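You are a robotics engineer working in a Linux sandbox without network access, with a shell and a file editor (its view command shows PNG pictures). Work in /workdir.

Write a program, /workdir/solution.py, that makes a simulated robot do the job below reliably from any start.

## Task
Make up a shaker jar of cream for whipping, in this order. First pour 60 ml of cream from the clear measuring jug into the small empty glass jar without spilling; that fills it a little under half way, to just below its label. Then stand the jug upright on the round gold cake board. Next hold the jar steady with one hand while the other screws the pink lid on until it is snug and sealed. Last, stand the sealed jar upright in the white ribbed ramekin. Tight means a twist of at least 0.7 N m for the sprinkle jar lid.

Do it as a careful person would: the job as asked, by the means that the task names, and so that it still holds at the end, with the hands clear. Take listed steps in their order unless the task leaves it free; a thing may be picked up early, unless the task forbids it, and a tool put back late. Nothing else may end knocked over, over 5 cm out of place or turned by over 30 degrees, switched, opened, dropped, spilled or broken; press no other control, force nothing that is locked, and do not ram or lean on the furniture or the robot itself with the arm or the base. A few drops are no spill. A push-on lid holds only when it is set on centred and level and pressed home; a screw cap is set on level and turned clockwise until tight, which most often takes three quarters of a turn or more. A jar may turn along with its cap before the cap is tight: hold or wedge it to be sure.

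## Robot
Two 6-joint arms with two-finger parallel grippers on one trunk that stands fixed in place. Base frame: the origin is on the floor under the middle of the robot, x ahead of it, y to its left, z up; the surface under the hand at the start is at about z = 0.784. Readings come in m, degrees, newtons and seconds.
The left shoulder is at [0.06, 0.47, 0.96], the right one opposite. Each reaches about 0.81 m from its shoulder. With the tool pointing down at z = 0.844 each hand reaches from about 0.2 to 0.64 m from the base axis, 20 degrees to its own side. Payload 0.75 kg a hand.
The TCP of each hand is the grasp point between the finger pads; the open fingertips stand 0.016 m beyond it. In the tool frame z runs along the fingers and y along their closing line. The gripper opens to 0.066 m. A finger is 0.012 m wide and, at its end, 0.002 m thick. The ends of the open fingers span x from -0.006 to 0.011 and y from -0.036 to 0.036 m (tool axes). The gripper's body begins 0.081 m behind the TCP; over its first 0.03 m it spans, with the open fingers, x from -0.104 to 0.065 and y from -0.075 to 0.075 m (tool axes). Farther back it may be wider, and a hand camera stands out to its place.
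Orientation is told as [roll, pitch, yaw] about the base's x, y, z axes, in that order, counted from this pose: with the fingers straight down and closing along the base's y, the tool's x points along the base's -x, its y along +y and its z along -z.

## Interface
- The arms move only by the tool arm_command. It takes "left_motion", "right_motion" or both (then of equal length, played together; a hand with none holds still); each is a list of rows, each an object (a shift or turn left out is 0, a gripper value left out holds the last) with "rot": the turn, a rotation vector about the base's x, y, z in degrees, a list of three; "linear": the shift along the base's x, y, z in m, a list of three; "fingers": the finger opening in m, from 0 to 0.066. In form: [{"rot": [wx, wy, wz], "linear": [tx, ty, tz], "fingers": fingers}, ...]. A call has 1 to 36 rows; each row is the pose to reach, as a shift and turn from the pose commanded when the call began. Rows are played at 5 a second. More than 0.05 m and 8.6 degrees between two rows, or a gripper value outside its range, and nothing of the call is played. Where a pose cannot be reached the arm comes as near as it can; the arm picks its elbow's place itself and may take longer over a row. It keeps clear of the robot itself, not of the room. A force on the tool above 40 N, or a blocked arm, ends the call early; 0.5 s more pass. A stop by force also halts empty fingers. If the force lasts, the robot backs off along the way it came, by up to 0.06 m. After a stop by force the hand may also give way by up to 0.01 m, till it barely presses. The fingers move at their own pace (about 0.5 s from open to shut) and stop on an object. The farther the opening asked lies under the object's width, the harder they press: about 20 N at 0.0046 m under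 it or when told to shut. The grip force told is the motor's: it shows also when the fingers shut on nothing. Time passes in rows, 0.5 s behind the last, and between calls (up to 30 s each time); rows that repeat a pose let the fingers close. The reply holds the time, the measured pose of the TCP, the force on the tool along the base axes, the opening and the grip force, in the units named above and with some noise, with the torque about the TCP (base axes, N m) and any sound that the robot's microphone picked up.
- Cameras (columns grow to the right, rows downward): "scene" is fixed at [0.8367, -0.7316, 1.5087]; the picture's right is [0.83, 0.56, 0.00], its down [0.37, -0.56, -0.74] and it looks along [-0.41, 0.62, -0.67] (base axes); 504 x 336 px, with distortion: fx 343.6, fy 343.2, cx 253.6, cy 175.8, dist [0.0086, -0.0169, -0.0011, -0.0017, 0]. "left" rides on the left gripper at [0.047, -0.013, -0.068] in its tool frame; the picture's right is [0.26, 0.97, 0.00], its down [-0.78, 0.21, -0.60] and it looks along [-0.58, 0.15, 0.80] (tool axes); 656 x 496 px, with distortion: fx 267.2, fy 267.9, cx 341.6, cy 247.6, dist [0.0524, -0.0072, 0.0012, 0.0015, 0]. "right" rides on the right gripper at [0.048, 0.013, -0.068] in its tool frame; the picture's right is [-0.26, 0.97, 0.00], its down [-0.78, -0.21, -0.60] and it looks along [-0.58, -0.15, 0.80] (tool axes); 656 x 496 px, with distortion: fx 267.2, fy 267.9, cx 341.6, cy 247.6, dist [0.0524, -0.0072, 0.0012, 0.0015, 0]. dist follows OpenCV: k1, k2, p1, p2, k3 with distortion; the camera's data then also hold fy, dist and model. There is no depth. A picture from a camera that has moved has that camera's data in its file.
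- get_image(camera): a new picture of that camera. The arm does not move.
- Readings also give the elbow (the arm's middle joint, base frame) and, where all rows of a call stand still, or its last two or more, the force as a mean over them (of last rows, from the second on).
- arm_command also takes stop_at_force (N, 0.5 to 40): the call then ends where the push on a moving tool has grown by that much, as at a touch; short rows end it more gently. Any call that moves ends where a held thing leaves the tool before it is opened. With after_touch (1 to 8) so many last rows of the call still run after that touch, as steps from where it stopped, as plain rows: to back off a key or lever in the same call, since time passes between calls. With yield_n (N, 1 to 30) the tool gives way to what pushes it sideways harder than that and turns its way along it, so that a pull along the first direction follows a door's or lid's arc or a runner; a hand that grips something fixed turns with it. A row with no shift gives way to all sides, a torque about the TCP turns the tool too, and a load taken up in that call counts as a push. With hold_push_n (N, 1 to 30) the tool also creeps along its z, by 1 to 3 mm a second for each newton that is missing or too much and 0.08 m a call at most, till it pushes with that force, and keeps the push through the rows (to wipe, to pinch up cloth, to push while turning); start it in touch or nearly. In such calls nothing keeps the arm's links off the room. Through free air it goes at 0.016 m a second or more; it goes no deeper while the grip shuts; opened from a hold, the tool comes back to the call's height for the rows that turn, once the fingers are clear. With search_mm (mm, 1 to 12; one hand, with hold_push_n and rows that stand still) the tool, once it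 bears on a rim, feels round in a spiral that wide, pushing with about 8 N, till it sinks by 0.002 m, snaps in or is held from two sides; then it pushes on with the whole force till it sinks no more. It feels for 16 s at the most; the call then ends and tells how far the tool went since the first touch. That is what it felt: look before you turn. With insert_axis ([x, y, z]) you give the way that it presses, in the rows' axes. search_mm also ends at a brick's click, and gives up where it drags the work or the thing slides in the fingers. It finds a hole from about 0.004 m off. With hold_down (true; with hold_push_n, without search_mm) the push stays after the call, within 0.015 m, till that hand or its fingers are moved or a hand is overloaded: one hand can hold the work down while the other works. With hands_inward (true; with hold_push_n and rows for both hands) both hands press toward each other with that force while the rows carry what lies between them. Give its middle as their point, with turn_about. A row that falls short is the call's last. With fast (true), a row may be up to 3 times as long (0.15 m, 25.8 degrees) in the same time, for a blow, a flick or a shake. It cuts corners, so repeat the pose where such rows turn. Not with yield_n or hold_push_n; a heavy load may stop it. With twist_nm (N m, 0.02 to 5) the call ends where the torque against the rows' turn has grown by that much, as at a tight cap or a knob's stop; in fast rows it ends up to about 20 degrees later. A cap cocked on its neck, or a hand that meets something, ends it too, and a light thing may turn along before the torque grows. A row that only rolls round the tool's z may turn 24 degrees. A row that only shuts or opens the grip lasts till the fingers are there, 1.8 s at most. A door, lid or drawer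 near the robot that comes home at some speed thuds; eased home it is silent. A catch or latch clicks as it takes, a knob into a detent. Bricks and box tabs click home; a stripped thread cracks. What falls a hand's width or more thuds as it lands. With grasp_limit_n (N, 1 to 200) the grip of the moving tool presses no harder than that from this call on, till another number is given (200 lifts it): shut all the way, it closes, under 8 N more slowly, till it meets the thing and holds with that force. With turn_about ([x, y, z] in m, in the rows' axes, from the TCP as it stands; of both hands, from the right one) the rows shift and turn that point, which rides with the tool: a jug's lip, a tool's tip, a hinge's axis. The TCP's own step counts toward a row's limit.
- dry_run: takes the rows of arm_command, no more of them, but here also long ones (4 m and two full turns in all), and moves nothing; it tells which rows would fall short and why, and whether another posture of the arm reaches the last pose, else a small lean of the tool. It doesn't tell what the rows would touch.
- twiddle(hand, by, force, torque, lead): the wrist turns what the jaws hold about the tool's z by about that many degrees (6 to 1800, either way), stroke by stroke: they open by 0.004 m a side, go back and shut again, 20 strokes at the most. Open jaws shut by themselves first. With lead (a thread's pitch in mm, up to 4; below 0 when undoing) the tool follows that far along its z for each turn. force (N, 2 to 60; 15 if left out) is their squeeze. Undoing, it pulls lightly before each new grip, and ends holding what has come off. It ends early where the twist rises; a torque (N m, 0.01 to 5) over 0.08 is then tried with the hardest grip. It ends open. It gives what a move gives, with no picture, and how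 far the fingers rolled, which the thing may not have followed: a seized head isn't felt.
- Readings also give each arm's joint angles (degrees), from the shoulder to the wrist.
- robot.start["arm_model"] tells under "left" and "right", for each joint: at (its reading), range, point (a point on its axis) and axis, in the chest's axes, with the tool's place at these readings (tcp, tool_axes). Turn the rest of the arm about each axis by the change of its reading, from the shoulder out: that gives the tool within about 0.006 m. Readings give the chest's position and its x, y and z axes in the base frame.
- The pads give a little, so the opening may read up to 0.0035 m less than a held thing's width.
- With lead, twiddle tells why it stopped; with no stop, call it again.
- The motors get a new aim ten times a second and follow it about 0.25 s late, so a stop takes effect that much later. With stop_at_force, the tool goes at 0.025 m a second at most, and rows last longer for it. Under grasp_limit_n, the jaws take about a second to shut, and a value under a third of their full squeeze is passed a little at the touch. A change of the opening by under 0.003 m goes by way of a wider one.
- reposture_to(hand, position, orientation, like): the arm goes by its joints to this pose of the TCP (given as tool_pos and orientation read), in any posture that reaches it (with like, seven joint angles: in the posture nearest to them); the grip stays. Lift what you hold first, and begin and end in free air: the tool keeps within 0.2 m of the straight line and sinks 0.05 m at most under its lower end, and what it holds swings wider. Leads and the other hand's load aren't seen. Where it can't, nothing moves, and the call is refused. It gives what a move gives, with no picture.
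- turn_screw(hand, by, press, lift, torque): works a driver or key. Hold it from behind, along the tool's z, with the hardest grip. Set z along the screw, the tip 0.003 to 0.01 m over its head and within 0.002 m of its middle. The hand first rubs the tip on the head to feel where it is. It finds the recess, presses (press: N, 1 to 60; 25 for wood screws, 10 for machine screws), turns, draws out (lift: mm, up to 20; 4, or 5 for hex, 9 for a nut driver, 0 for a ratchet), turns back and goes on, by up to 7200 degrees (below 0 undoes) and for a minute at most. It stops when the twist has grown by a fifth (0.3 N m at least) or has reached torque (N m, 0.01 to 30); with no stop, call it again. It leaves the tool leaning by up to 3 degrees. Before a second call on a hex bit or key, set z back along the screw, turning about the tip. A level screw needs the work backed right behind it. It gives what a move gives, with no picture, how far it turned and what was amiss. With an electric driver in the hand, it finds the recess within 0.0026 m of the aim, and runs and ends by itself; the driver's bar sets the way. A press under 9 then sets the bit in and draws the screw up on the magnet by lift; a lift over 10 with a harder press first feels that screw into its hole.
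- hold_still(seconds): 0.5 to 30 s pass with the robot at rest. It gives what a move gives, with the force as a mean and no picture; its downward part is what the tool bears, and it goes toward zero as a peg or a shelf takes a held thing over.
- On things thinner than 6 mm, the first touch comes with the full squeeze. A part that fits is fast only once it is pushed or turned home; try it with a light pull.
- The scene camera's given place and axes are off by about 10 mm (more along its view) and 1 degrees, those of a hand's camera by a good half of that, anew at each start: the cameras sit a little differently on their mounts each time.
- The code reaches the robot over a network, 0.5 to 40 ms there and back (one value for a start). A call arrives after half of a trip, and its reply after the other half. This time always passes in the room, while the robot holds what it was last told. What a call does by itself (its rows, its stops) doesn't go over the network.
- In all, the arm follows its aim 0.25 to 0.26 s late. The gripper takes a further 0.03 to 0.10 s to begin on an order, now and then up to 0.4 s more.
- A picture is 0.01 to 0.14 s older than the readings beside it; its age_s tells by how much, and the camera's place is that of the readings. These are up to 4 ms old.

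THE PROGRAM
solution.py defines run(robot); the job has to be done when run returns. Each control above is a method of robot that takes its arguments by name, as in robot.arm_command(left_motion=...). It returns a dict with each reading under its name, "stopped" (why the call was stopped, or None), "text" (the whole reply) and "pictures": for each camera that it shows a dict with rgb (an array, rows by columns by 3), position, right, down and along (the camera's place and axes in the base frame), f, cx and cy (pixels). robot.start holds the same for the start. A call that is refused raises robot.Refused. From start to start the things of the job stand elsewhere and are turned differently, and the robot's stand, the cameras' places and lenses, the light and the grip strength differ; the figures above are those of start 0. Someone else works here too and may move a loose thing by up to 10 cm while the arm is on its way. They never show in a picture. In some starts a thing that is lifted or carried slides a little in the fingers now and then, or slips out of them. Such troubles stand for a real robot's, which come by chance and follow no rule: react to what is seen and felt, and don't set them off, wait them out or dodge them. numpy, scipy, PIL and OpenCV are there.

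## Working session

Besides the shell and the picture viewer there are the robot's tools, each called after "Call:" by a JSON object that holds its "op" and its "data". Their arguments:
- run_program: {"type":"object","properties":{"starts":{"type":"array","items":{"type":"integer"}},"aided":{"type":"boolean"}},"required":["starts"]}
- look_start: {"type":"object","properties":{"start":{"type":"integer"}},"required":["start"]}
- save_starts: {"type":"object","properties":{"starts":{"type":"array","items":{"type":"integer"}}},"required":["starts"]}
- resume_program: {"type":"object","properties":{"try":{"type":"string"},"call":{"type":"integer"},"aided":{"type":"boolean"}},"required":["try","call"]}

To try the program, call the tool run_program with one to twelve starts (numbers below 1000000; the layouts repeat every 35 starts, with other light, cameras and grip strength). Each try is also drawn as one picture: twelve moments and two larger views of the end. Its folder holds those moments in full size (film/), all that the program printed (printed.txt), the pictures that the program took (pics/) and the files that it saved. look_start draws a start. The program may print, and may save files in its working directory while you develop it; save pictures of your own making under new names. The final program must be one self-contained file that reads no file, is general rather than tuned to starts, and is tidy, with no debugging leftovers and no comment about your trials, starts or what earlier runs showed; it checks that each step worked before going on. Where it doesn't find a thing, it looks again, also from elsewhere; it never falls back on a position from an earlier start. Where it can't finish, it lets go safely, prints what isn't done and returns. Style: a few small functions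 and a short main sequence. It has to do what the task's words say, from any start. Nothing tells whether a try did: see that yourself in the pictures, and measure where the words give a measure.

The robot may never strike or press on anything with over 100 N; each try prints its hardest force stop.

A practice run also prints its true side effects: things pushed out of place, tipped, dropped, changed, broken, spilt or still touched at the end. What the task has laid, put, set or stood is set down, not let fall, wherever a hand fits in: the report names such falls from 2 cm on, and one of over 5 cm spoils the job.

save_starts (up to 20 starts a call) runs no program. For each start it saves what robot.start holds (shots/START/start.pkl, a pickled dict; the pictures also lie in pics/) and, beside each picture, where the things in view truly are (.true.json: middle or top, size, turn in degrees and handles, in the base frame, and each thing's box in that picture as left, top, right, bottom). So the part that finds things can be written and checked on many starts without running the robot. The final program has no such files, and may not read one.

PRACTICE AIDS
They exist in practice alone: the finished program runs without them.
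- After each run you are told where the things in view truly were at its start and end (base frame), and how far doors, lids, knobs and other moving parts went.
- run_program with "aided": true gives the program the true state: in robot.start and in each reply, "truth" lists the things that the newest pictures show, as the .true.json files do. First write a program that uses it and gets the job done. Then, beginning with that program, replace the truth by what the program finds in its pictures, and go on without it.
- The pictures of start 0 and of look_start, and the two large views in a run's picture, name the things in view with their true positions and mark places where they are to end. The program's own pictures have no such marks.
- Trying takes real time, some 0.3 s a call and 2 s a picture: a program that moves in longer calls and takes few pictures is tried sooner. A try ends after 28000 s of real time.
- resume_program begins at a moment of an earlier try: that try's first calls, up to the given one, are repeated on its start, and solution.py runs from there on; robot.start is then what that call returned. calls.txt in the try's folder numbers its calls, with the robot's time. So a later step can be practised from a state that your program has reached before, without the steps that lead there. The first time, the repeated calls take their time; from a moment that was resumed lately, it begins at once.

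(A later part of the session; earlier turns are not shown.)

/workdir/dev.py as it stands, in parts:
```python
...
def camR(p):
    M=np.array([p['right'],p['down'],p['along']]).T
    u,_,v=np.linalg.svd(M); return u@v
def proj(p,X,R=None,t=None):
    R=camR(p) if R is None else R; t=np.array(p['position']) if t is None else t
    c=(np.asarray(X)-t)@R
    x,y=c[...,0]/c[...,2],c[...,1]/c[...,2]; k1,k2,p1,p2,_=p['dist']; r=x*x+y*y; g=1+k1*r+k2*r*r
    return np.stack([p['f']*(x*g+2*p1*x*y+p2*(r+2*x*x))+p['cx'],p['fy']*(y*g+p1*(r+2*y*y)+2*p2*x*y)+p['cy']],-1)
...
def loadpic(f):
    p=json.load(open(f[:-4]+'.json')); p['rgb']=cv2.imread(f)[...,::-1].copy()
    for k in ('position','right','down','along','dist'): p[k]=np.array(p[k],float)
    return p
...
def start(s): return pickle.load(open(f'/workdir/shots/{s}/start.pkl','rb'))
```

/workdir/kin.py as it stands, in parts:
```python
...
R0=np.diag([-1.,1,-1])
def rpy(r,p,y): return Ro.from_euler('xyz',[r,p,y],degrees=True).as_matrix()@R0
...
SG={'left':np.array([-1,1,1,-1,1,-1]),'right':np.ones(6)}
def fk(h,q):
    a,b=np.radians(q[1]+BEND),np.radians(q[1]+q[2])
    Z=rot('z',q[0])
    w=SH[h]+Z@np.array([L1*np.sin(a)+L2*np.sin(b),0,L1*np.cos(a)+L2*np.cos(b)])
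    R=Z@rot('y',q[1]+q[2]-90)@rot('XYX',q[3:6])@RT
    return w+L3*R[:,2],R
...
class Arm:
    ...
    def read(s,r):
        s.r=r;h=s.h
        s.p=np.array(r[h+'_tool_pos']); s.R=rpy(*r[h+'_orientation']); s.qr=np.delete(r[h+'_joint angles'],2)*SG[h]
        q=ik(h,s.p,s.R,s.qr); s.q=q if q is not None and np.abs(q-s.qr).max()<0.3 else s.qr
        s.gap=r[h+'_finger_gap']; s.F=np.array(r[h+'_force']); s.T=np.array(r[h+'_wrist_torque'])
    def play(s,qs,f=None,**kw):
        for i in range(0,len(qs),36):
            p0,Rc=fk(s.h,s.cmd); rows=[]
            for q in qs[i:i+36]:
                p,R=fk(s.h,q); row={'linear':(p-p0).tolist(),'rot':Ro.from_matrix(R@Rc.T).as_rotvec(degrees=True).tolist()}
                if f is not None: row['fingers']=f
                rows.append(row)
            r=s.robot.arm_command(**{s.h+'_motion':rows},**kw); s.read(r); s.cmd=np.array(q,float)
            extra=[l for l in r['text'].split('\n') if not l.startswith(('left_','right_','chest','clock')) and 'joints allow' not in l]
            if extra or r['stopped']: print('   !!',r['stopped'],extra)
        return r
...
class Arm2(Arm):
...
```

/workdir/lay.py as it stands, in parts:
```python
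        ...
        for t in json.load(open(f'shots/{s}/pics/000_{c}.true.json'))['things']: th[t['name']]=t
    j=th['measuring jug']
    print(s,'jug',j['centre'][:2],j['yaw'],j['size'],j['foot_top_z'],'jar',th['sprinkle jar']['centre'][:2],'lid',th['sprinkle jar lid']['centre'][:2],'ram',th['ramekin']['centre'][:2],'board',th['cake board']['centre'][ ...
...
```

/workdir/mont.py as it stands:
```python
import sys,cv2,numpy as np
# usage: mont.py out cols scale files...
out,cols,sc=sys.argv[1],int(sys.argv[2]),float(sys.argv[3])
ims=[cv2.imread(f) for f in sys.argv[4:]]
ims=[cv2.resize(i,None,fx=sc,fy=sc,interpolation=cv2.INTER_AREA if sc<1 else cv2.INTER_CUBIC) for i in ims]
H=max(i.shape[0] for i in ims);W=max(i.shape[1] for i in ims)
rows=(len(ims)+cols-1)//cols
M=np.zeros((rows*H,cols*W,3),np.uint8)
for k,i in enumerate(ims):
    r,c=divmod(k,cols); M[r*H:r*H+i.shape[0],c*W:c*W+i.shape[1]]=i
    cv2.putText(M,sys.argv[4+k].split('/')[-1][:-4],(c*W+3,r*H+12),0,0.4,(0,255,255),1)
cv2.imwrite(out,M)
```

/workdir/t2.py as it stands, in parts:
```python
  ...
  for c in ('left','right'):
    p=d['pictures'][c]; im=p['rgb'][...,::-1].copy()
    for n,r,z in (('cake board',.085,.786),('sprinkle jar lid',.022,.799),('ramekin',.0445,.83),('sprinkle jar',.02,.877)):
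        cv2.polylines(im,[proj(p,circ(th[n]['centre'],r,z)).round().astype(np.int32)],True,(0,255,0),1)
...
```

View /workdir/tmp/a.png

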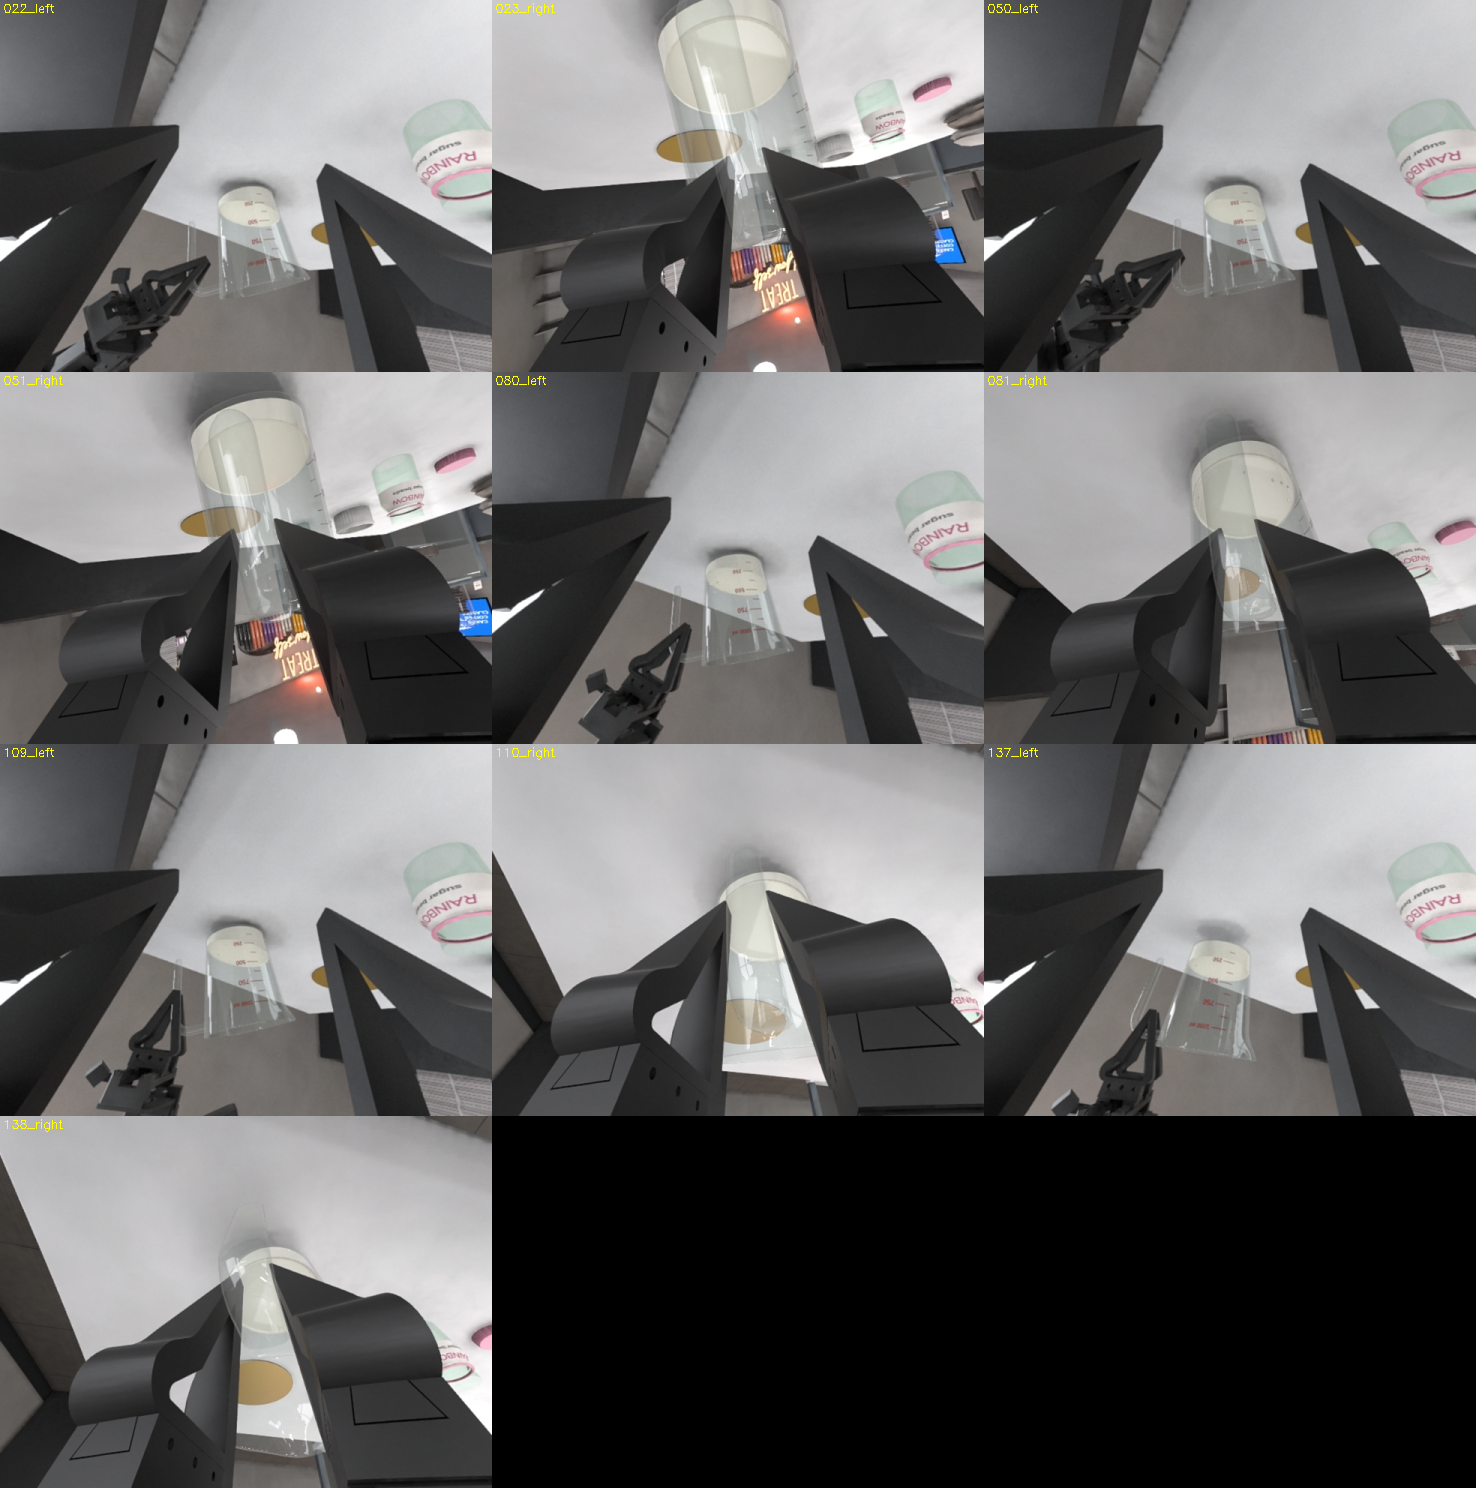

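```bash
cd /workdir; cat > solution.py <<'E'
import sys; sys.path.insert(0,'/workdir')
from kin import *
import dev, pickle, cv2
np.set_printoptions(suppress=True,linewidth=200,precision=2)
def run(robot):
    sys.stdout=open('o.txt','w',buffering=1); rng=np.random.default_rng(1); s=robot.start; log=[]
    th={t['name']:np.array(t['centre']) for t in s['truth']}
    P=np.array([th[n] for n in('cake board','sprinkle jar lid','sprinkle jar','measuring jug','ramekin')]); P[3,2]=0.81
    A={h:Arm2(robot,h) for h in('left','right')}
    def repo(h,q):
        p,R=fk(h,q); like=np.insert(q*SG[h],2,0)
        try: r=robot.reposture_to(hand=h,position=p.tolist(),orientation=Ro.from_matrix(R@R0).as_euler('xyz',degrees=True).tolist(),like=like.tolist())
        except robot.Refused as e: print('refused',e); return False
        A[h].read(r); A[h].cmd=q.copy(); print(r['clock'],h,q,A[h].q-q,r['stopped'],[l for l in r['text'].split('\n') if not l.startswith(('left_','right_','chest','clock')) and 'joints allow' not in l]); return True
    park={'left':np.array([0,-20,90,0,90,0.]),'right':np.array([0,-20,90,0,90,0.])}
    for h,o in (('left','right'),('right','left')):
        repo(o,park[o])
        pc=s['pictures'][h]; Rt=rpy(*s[h+'_orientation']); Rc=Rt.T@dev.camR(pc); tc=Rt.T@(pc['position']-s[h+'_tool_pos'])
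        free=np.ones((496,656),np.uint8)
        pts=[[(0,300),(240,190),(280,230),(230,496),(0,496)],[(420,140),(656,140),(656,496),(570,496),(420,210)]]
        if h=='left': pts=[[(683-x if 0<x<656 else 656-x,y) for x,y in p] for p in pts]
        cv2.fillPoly(free,[np.array(p) for p in pts],0)
        Q=[]
        while len(Q)<45:
            q=rng.uniform([10,-25,35,-90,25,-170],[70,40,130,90,115,170]); q[0]*=SG[h][0]
            p,R=fk(h,q)
            if not(1.06<p[2]<1.22) or p[0]<0.2 or R[2,2]>-0.1: continue
            C=R@Rc;t=p+R@tc
            if ((P-t)@C[:,2]).min()<0.05: continue
            uv=dev.proj(pc,P,C,t); ok=[(30<u<626 and 30<v<466 and free[int(v),int(u)]>0) for u,v in uv]
            if ok[0] and ok[1] and ok[3]: Q.append(q)
        cur=A[h].q
        while Q:
            q=Q.pop(int(np.argmin([np.abs((x-cur)*[1,1,1,.5,.5,.3]).sum() for x in Q]))); cur=q
            if not repo(h,q): continue
            r=robot.hold_still(seconds=0.5); g=robot.get_image(camera=h); log.append((h,q,r,g))
    pickle.dump((s,log),open('log.pkl','wb'))
E
```

```text
(no output)
```

Call:
{"op": "run_program", "data": {"starts": [16,22,41], "aided": true}}

```text
start 16: the program ran to its end; ended at 235 s after 272 calls; force stops 0; side effects: none; picture: runs/007_start16/film.png
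truly, at the start (base frame, m): measuring jug middle [0.395, -0.252, 0.856], turned -144.0 degrees; sprinkle jar middle [0.424, -0.007, 0.83], turned -62.0 degrees; cake board middle [0.647, -0.226, 0.785], turned 84.0 degrees; ramekin middle [0.61, 0.111, 0.807], turned -103.0 degrees; sprinkle jar lid middle [0.4, 0.105, 0.791], turned -90.0 degrees; bundled apron middle [0.368, 0.452, 0.844], turned -82.0 degrees
truly, at the end (base frame, m): measuring jug middle [0.395, -0.252, 0.856], turned -144.0 degrees; sprinkle jar middle [0.424, -0.007, 0.83], turned -62.0 degrees; cake board middle [0.647, -0.226, 0.785], turned 84.0 degrees; ramekin middle [0.61, 0.111, 0.807], turned -103.0 degrees; bundled apron middle [0.368, 0.452, 0.844], turned -82.0 degrees; bundled apron middle [0.37, 0.465, 0.806], turned -90.0 degrees

start 22: the program ran to its end; ended at 224 s after 272 calls; force stops 0; side effects: none; picture: runs/007_start22/film.png
truly, at the start (base frame, m): measuring jug middle [0.296, -0.251, 0.856], turned 5.0 degrees; sprinkle jar middle [0.282, -0.059, 0.83], turned -164.0 degrees; cake board middle [0.582, -0.248, 0.785], turned -64.0 degrees; ramekin middle [0.488, -0.021, 0.807], turned -128.0 degrees; sprinkle jar lid middle [0.32, 0.05, 0.791], turned -90.0 degrees; bundled apron middle [0.368, 0.352, 0.844], turned -82.0 degrees; candle cup middle [0.6, -0.05, 0.806], turned -90.0 degrees; bundled apron middle [0.37, 0.365, 0.806], turned -90.0 degrees
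truly, at the end (base frame, m): measuring jug middle [0.296, -0.251, 0.856], turned 5.0 degrees; sprinkle jar middle [0.282, -0.059, 0.83], turned -164.0 degrees; cake board middle [0.582, -0.248, 0.785], turned -64.0 degrees; ramekin middle [0.488, -0.021, 0.807], turned -128.0 degrees; candle cup middle [0.6, -0.05, 0.806], turned -90.0 degrees; sprinkle jar lid middle [0.32, 0.05, 0.791], turned -90.0 degrees; bundled apron middle [0.368, 0.352, 0.844], turned -82.0 degrees; bundled apron middle [0.37, 0.365, 0.806], turned -90.0 degrees

start 41: the program ran to its end; ended at 222 s after 272 calls; force stops 0; side effects: none; picture: runs/007_start41/film.png
truly, at the start (base frame, m): measuring jug middle [0.292, -0.104, 0.856], turned -8.0 degrees; sprinkle jar middle [0.336, 0.073, 0.83], turned -134.0 degrees; cake board middle [0.525, -0.127, 0.785], turned -34.0 degrees; ramekin middle [0.558, 0.105, 0.807], turned 123.0 degrees; sprinkle jar lid middle [0.4, 0.215, 0.791], turned -90.0 degrees; bundled apron middle [0.368, 0.452, 0.844], turned -82.0 degrees; bundled apron middle [0.37, 0.465, 0.806], turned -90.0 degrees
truly, at the end (base frame, m): measuring jug middle [0.292, -0.104, 0.856], turned -8.0 degrees; sprinkle jar middle [0.336, 0.073, 0.83], turned -134.0 degrees; cake board middle [0.525, -0.127, 0.785], turned -34.0 degrees; ramekin middle [0.558, 0.105, 0.807], turned 123.0 degrees; bundled apron middle [0.368, 0.452, 0.844], turned -82.0 degrees; bundled apron middle [0.37, 0.465, 0.806], turned -90.0 degrees
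```

```bash
cd /workdir; head -50 runs/007_start16/o.txt; grep -c refused runs/007*/o.txt; python3 mont.py tmp/a.png 5 0.45 $(ls runs/007_start22/pics/*_{left,right}.png | sort | awk 'NR%3==0'); df -h . | tail -1
```

```text
1.7 right [  0. -20.  90.   0.  90.   0.] [ 0.4   1.68 -0.35 -0.12  0.56  0.37] None []
3.2 left [-56.75  10.84  54.29 -11.42  94.95 -16.77] [-0.15  2.18  0.98  0.23  0.13 -0.44] None []
5.4 left [-56.95  30.48  42.3  -18.33  91.65 -16.42] [ 0.06 -0.18  1.43  0.58 -0.12 -0.15] None []
7.9 left [-60.52  32.46  38.68  16.89 102.12  29.71] [ 0.22  0.51  0.22 -0.55  0.13 -0.3 ] None []
10.5 left [-57.8   13.06  65.14  11.64  59.61   9.25] [-0.18  2.49 -0.09  0.15  0.51  0.03] None []
13.3 left [-44.72  10.74  67.57  -2.27 108.5   28.42] [-0.24  2.33 -0.14  0.37 -0.27 -0.29] None []
15.6 left [-39.83   7.73  58.22 -25.73 100.34  -3.06] [-0.09  2.02  0.91  0.48  0.23  0.58] None []
17.7 left [-28.11  24.29  55.33 -44.58  97.64 -24.13] [-0.18 -0.06  1.    0.76  0.01  0.38] None []
19.9 left [-23.56  14.67  74.5  -29.82  85.48   0.4 ] [-0.15  2.52 -0.16 -0.07  0.28 -0.29] None []
23.0 left [-24.49   4.72  84.4  -22.89  77.67 101.27] [ 0.09  2.19 -0.04  0.03  0.36 -0.18] None []
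25.0 left [-29.     2.91  75.94 -13.37  80.47 111.3 ] [ 0.3   2.13  0.86 -0.27 -0.07 -0.21] None []
27.6 left [-22.23  -2.03  86.61 -13.02  36.03 158.38] [-0.1   2.21 -0.23 -0.13  0.86  0.07] None []
30.1 left [-20.63 -20.34  92.13  -8.26  70.58 123.82] [-0.13  1.65 -0.1   0.25 -0.05  0.09] None []
32.2 left [-22.17 -14.36 101.31  -2.91  61.36 103.62] [ 0.04 -0.18 -0.08  0.09  0.5  -0.02] None []
34.3 left [-22.17 -18.91 107.71  12.16  59.1   98.72] [-0.03  1.86 -0.37 -0.49  0.63  0.43] None []
36.9 left [-19.08 -23.15 117.29 -30.65  71.9   97.67] [-0.01  1.45 -0.08  0.43  0.08  0.16] None []
39.1 left [-14.48  -5.63  97.94 -35.49  85.89 102.99] [-0.28 -0.19  0.81  0.59 -0.26 -0.24] None []
41.7 left [-25.45  -9.37 101.94 -32.09  77.45  39.43] [ 0.18  1.89 -0.15  0.05  0.52  0.17] None []
44.1 left [-41.3   -8.43 103.93   0.75  53.06  65.7 ] [ 0.2   0.69  0.12 -0.18  0.45 -0.21] None []
46.8 left [-36.87  -5.35 104.08  10.93  26.01 130.87] [-0.22  0.11  0.07  0.28  0.39 -0.82] None []
49.1 left [-36.77 -12.11  94.29  36.6   48.13  97.84] [ 0.01  1.7   1.   -0.55 -0.54  0.45] None []
51.5 left [-53.03 -24.24 102.41  14.26  80.46  50.81] [ 0.11  1.27  0.16  0.27 -0.5   0.21] None []
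53.7 left [-69.83 -23.66  96.65  32.8   97.85  36.24] [ 0.58  0.25  0.79 -0.92 -0.47  0.45] None []
56.2 left [-52.52 -14.28  78.86  -2.66  91.03  38.77] [-0.25  0.03  0.67  0.44  0.51 -0.03] None []
58.8 left [-61.27  -7.11  79.02  -9.93  94.26 -27.97] [ 0.19  0.01  0.28  0.22 -0.07  0.53] None []
61.1 left [-51.   -16.93 101.67 -14.69  88.25  -7.53] [-0.25  1.6  -0.28  0.4   0.34 -0.41] None []
63.9 left [-45.86 -20.95 109.2  -25.49  52.84 -87.21] [-0.01  1.61 -0.1  -0.08  0.49  0.45] None []
65.9 left [ -58.92  -22.68  105.11  -24.54   41.58 -102.63] [ 0.2   1.56  0.8   0.17  0.52 -0.2 ] None []
68.3 left [-42.31 -24.48 125.28 -54.79  52.18 -84.38] [-0.16  1.52 -0.19  0.6  -0.06 -0.16] None []
70.6 left [-38.55 -16.23 123.32 -69.7   26.78 -82.76] [-0.1  -0.13  0.7   0.96  0.42 -0.59] None []
73.4 left [-23.34 -20.3  116.27 -70.88  76.99 -28.74] [-0.26  1.37  0.93  0.49 -0.53 -0.13] None []
76.4 left [ -17.62  -21.95  103.02  -50.13   70.72 -119.92] [-0.13  1.37  0.79  0.02  0.22  0.27] None []
78.9 left [ -11.04    2.66  100.94  -57.35   33.24 -157.93] [-0.28  0.02  0.6   0.84  0.3  -0.31] None []
81.2 left [ -27.53   -3.55   83.2   -32.59   47.98 -167.01] [ 0.23  1.92  1.11 -0.3  -0.42  0.01] None []
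83.4 left [ -47.22    7.79   78.01  -26.59   46.03 -137.92] [ 0.22  0.15  0.59  0.16  0.61 -0.59] None []
85.5 left [ -47.46   12.08   61.03  -14.91   55.45 -144.13] [ 0.16  0.09  0.86 -0.15 -0.05  0.23] None []
88.0 left [ -51.31   17.2    49.58  -24.52   90.15 -126.47] [ 0.26  0.3   0.51  0.13  0.13 -0.12] None []
90.3 left [ -61.96   22.6    43.52   -5.48   65.71 -122.15] [ 0.18  0.04  0.93 -0.35  0.18 -0.2 ] None []
92.7 left [ -33.77   33.58   36.46  -35.51   92.67 -115.09] [-0.22  0.02  0.74  0.85 -0.45  0.03] None []
97.5 left [-19.28  32.2   43.33 -32.2   95.13 125.67] [-0.15  1.54  0.04  0.15  0.09 -0.15] None []
99.7 left [-24.44  25.7   39.41 -17.67  78.47 103.21] [ 0.18  2.62  0.8  -0.32  0.37  0.55] None []
102.3 left [-13.6  -17.81  82.76 -11.49 103.02  81.86] [ 0.    1.42 -0.06 -0.15 -0.34  0.33] None []
106.8 left [ -11.88   11.37   74.47  -66.28   76.58 -130.9 ] [-0.11  0.13  0.7   0.52  0.21  0.45] None []
112.5 left [-66.14  -0.39  77.75  41.83  63.91 169.09] [ 0.04  2.02  0.28 -0.08  0.14 -0.58] None []
114.7 left [-69.87  17.03  74.45  62.68  48.64 155.56] [ 0.12  0.22  0.57 -0.78  0.59  0.47] None []
117.8 left [-52.85 -18.83 124.81  61.92  55.03  50.49] [-0.08  1.4   0.01 -0.25 -0.42  0.41] None []
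120.8 left [  0. -20.  90.   0.  90.   0.] [-0.34  1.18  1.07  0.32 -0.46  0.25] None []
122.6 right [ 10.89  -8.06 100.3   32.78  89.06   1.25] [-0.2  -0.1  -0.12 -0.54  0.15 -0.23] None []
125.2 right [10.81  0.96 96.05 66.06 87.3  61.46] [ 0.01  0.07  0.73 -0.85  0.14 -0.29] None []
127.5 right [ 20.7   -4.66  79.39  36.31 102.81  65.53] [-0.24  1.9   0.83  0.29 -0.15 -0.23] None []
runs/007_start16/o.txt:0
runs/007_start22/o.txt:0
runs/007_start41/o.txt:0
/dev/vda        252G  1.9G   80G   3% /
```

View /workdir/tmp/a.png

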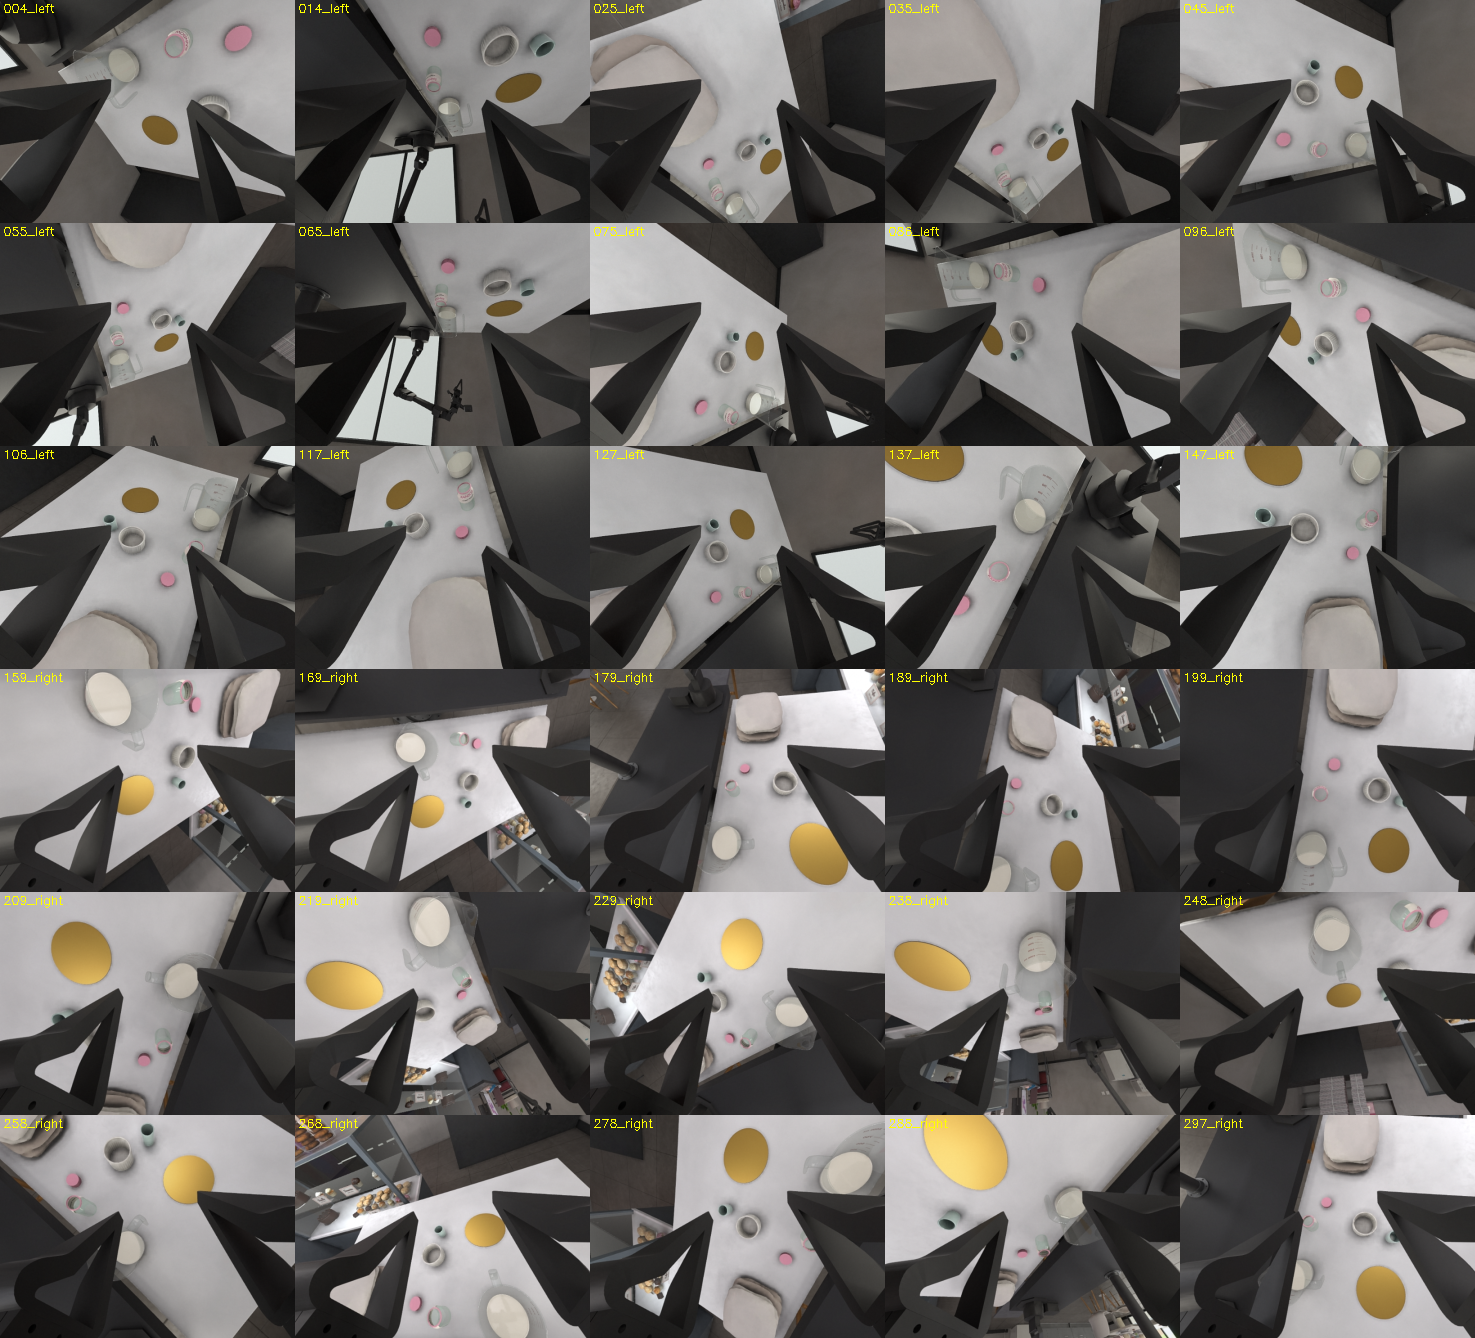

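```bash
cd /workdir; cat >> dev.py <<'E'
def feats(rgb,blur=0.8):
    f=np.log(cv2.GaussianBlur(rgb.astype(np.float32),(0,0),blur)+8)
    L=f.mean(2); a=f[...,0]-f[...,1]; b=f[...,1]-f[...,2]
    m=(L>np.percentile(L,85)-0.25)
    return np.dstack([L-np.median(L[m]),a-np.median(a[m]),b-np.median(b[m])])
def samp(F,uv):
    uv=np.asarray(uv,np.float32); sh=uv.shape[:-1]; u=uv.reshape(-1,sh[-1],2)
    return cv2.remap(F,u[...,0],u[...,1],cv2.INTER_LINEAR,borderMode=cv2.BORDER_CONSTANT,borderValue=(np.nan,)*4).reshape(sh+F.shape[2:])
def showf(rgb):
    F=feats(rgb)
    g=lambda x:cv2.cvtColor(np.clip(128+x,0,255).astype(np.uint8),cv2.COLOR_GRAY2BGR)
    return np.hstack([g(F[...,0]*500),g(F[...,1]*1500),g(F[...,2]*1000)])
E
cat > t3.py <<'E'
from dev import *
fs=['runs/007_start22/pics/004_left.png','runs/007_start22/pics/248_right.png','runs/003_start0/pics/002_right.png']
ims=[showf(loadpic(f)['rgb']) for f in fs]
ims.append(cv2.resize(showf(start(5)['pictures']['scene']['rgb']),(1968,437)))
cv2.imwrite('tmp/a.png',cv2.resize(np.vstack(ims),None,fx=.78,fy=.78,interpolation=cv2.INTER_AREA))
E
python3 t3.py
```

```text
(no output)
```

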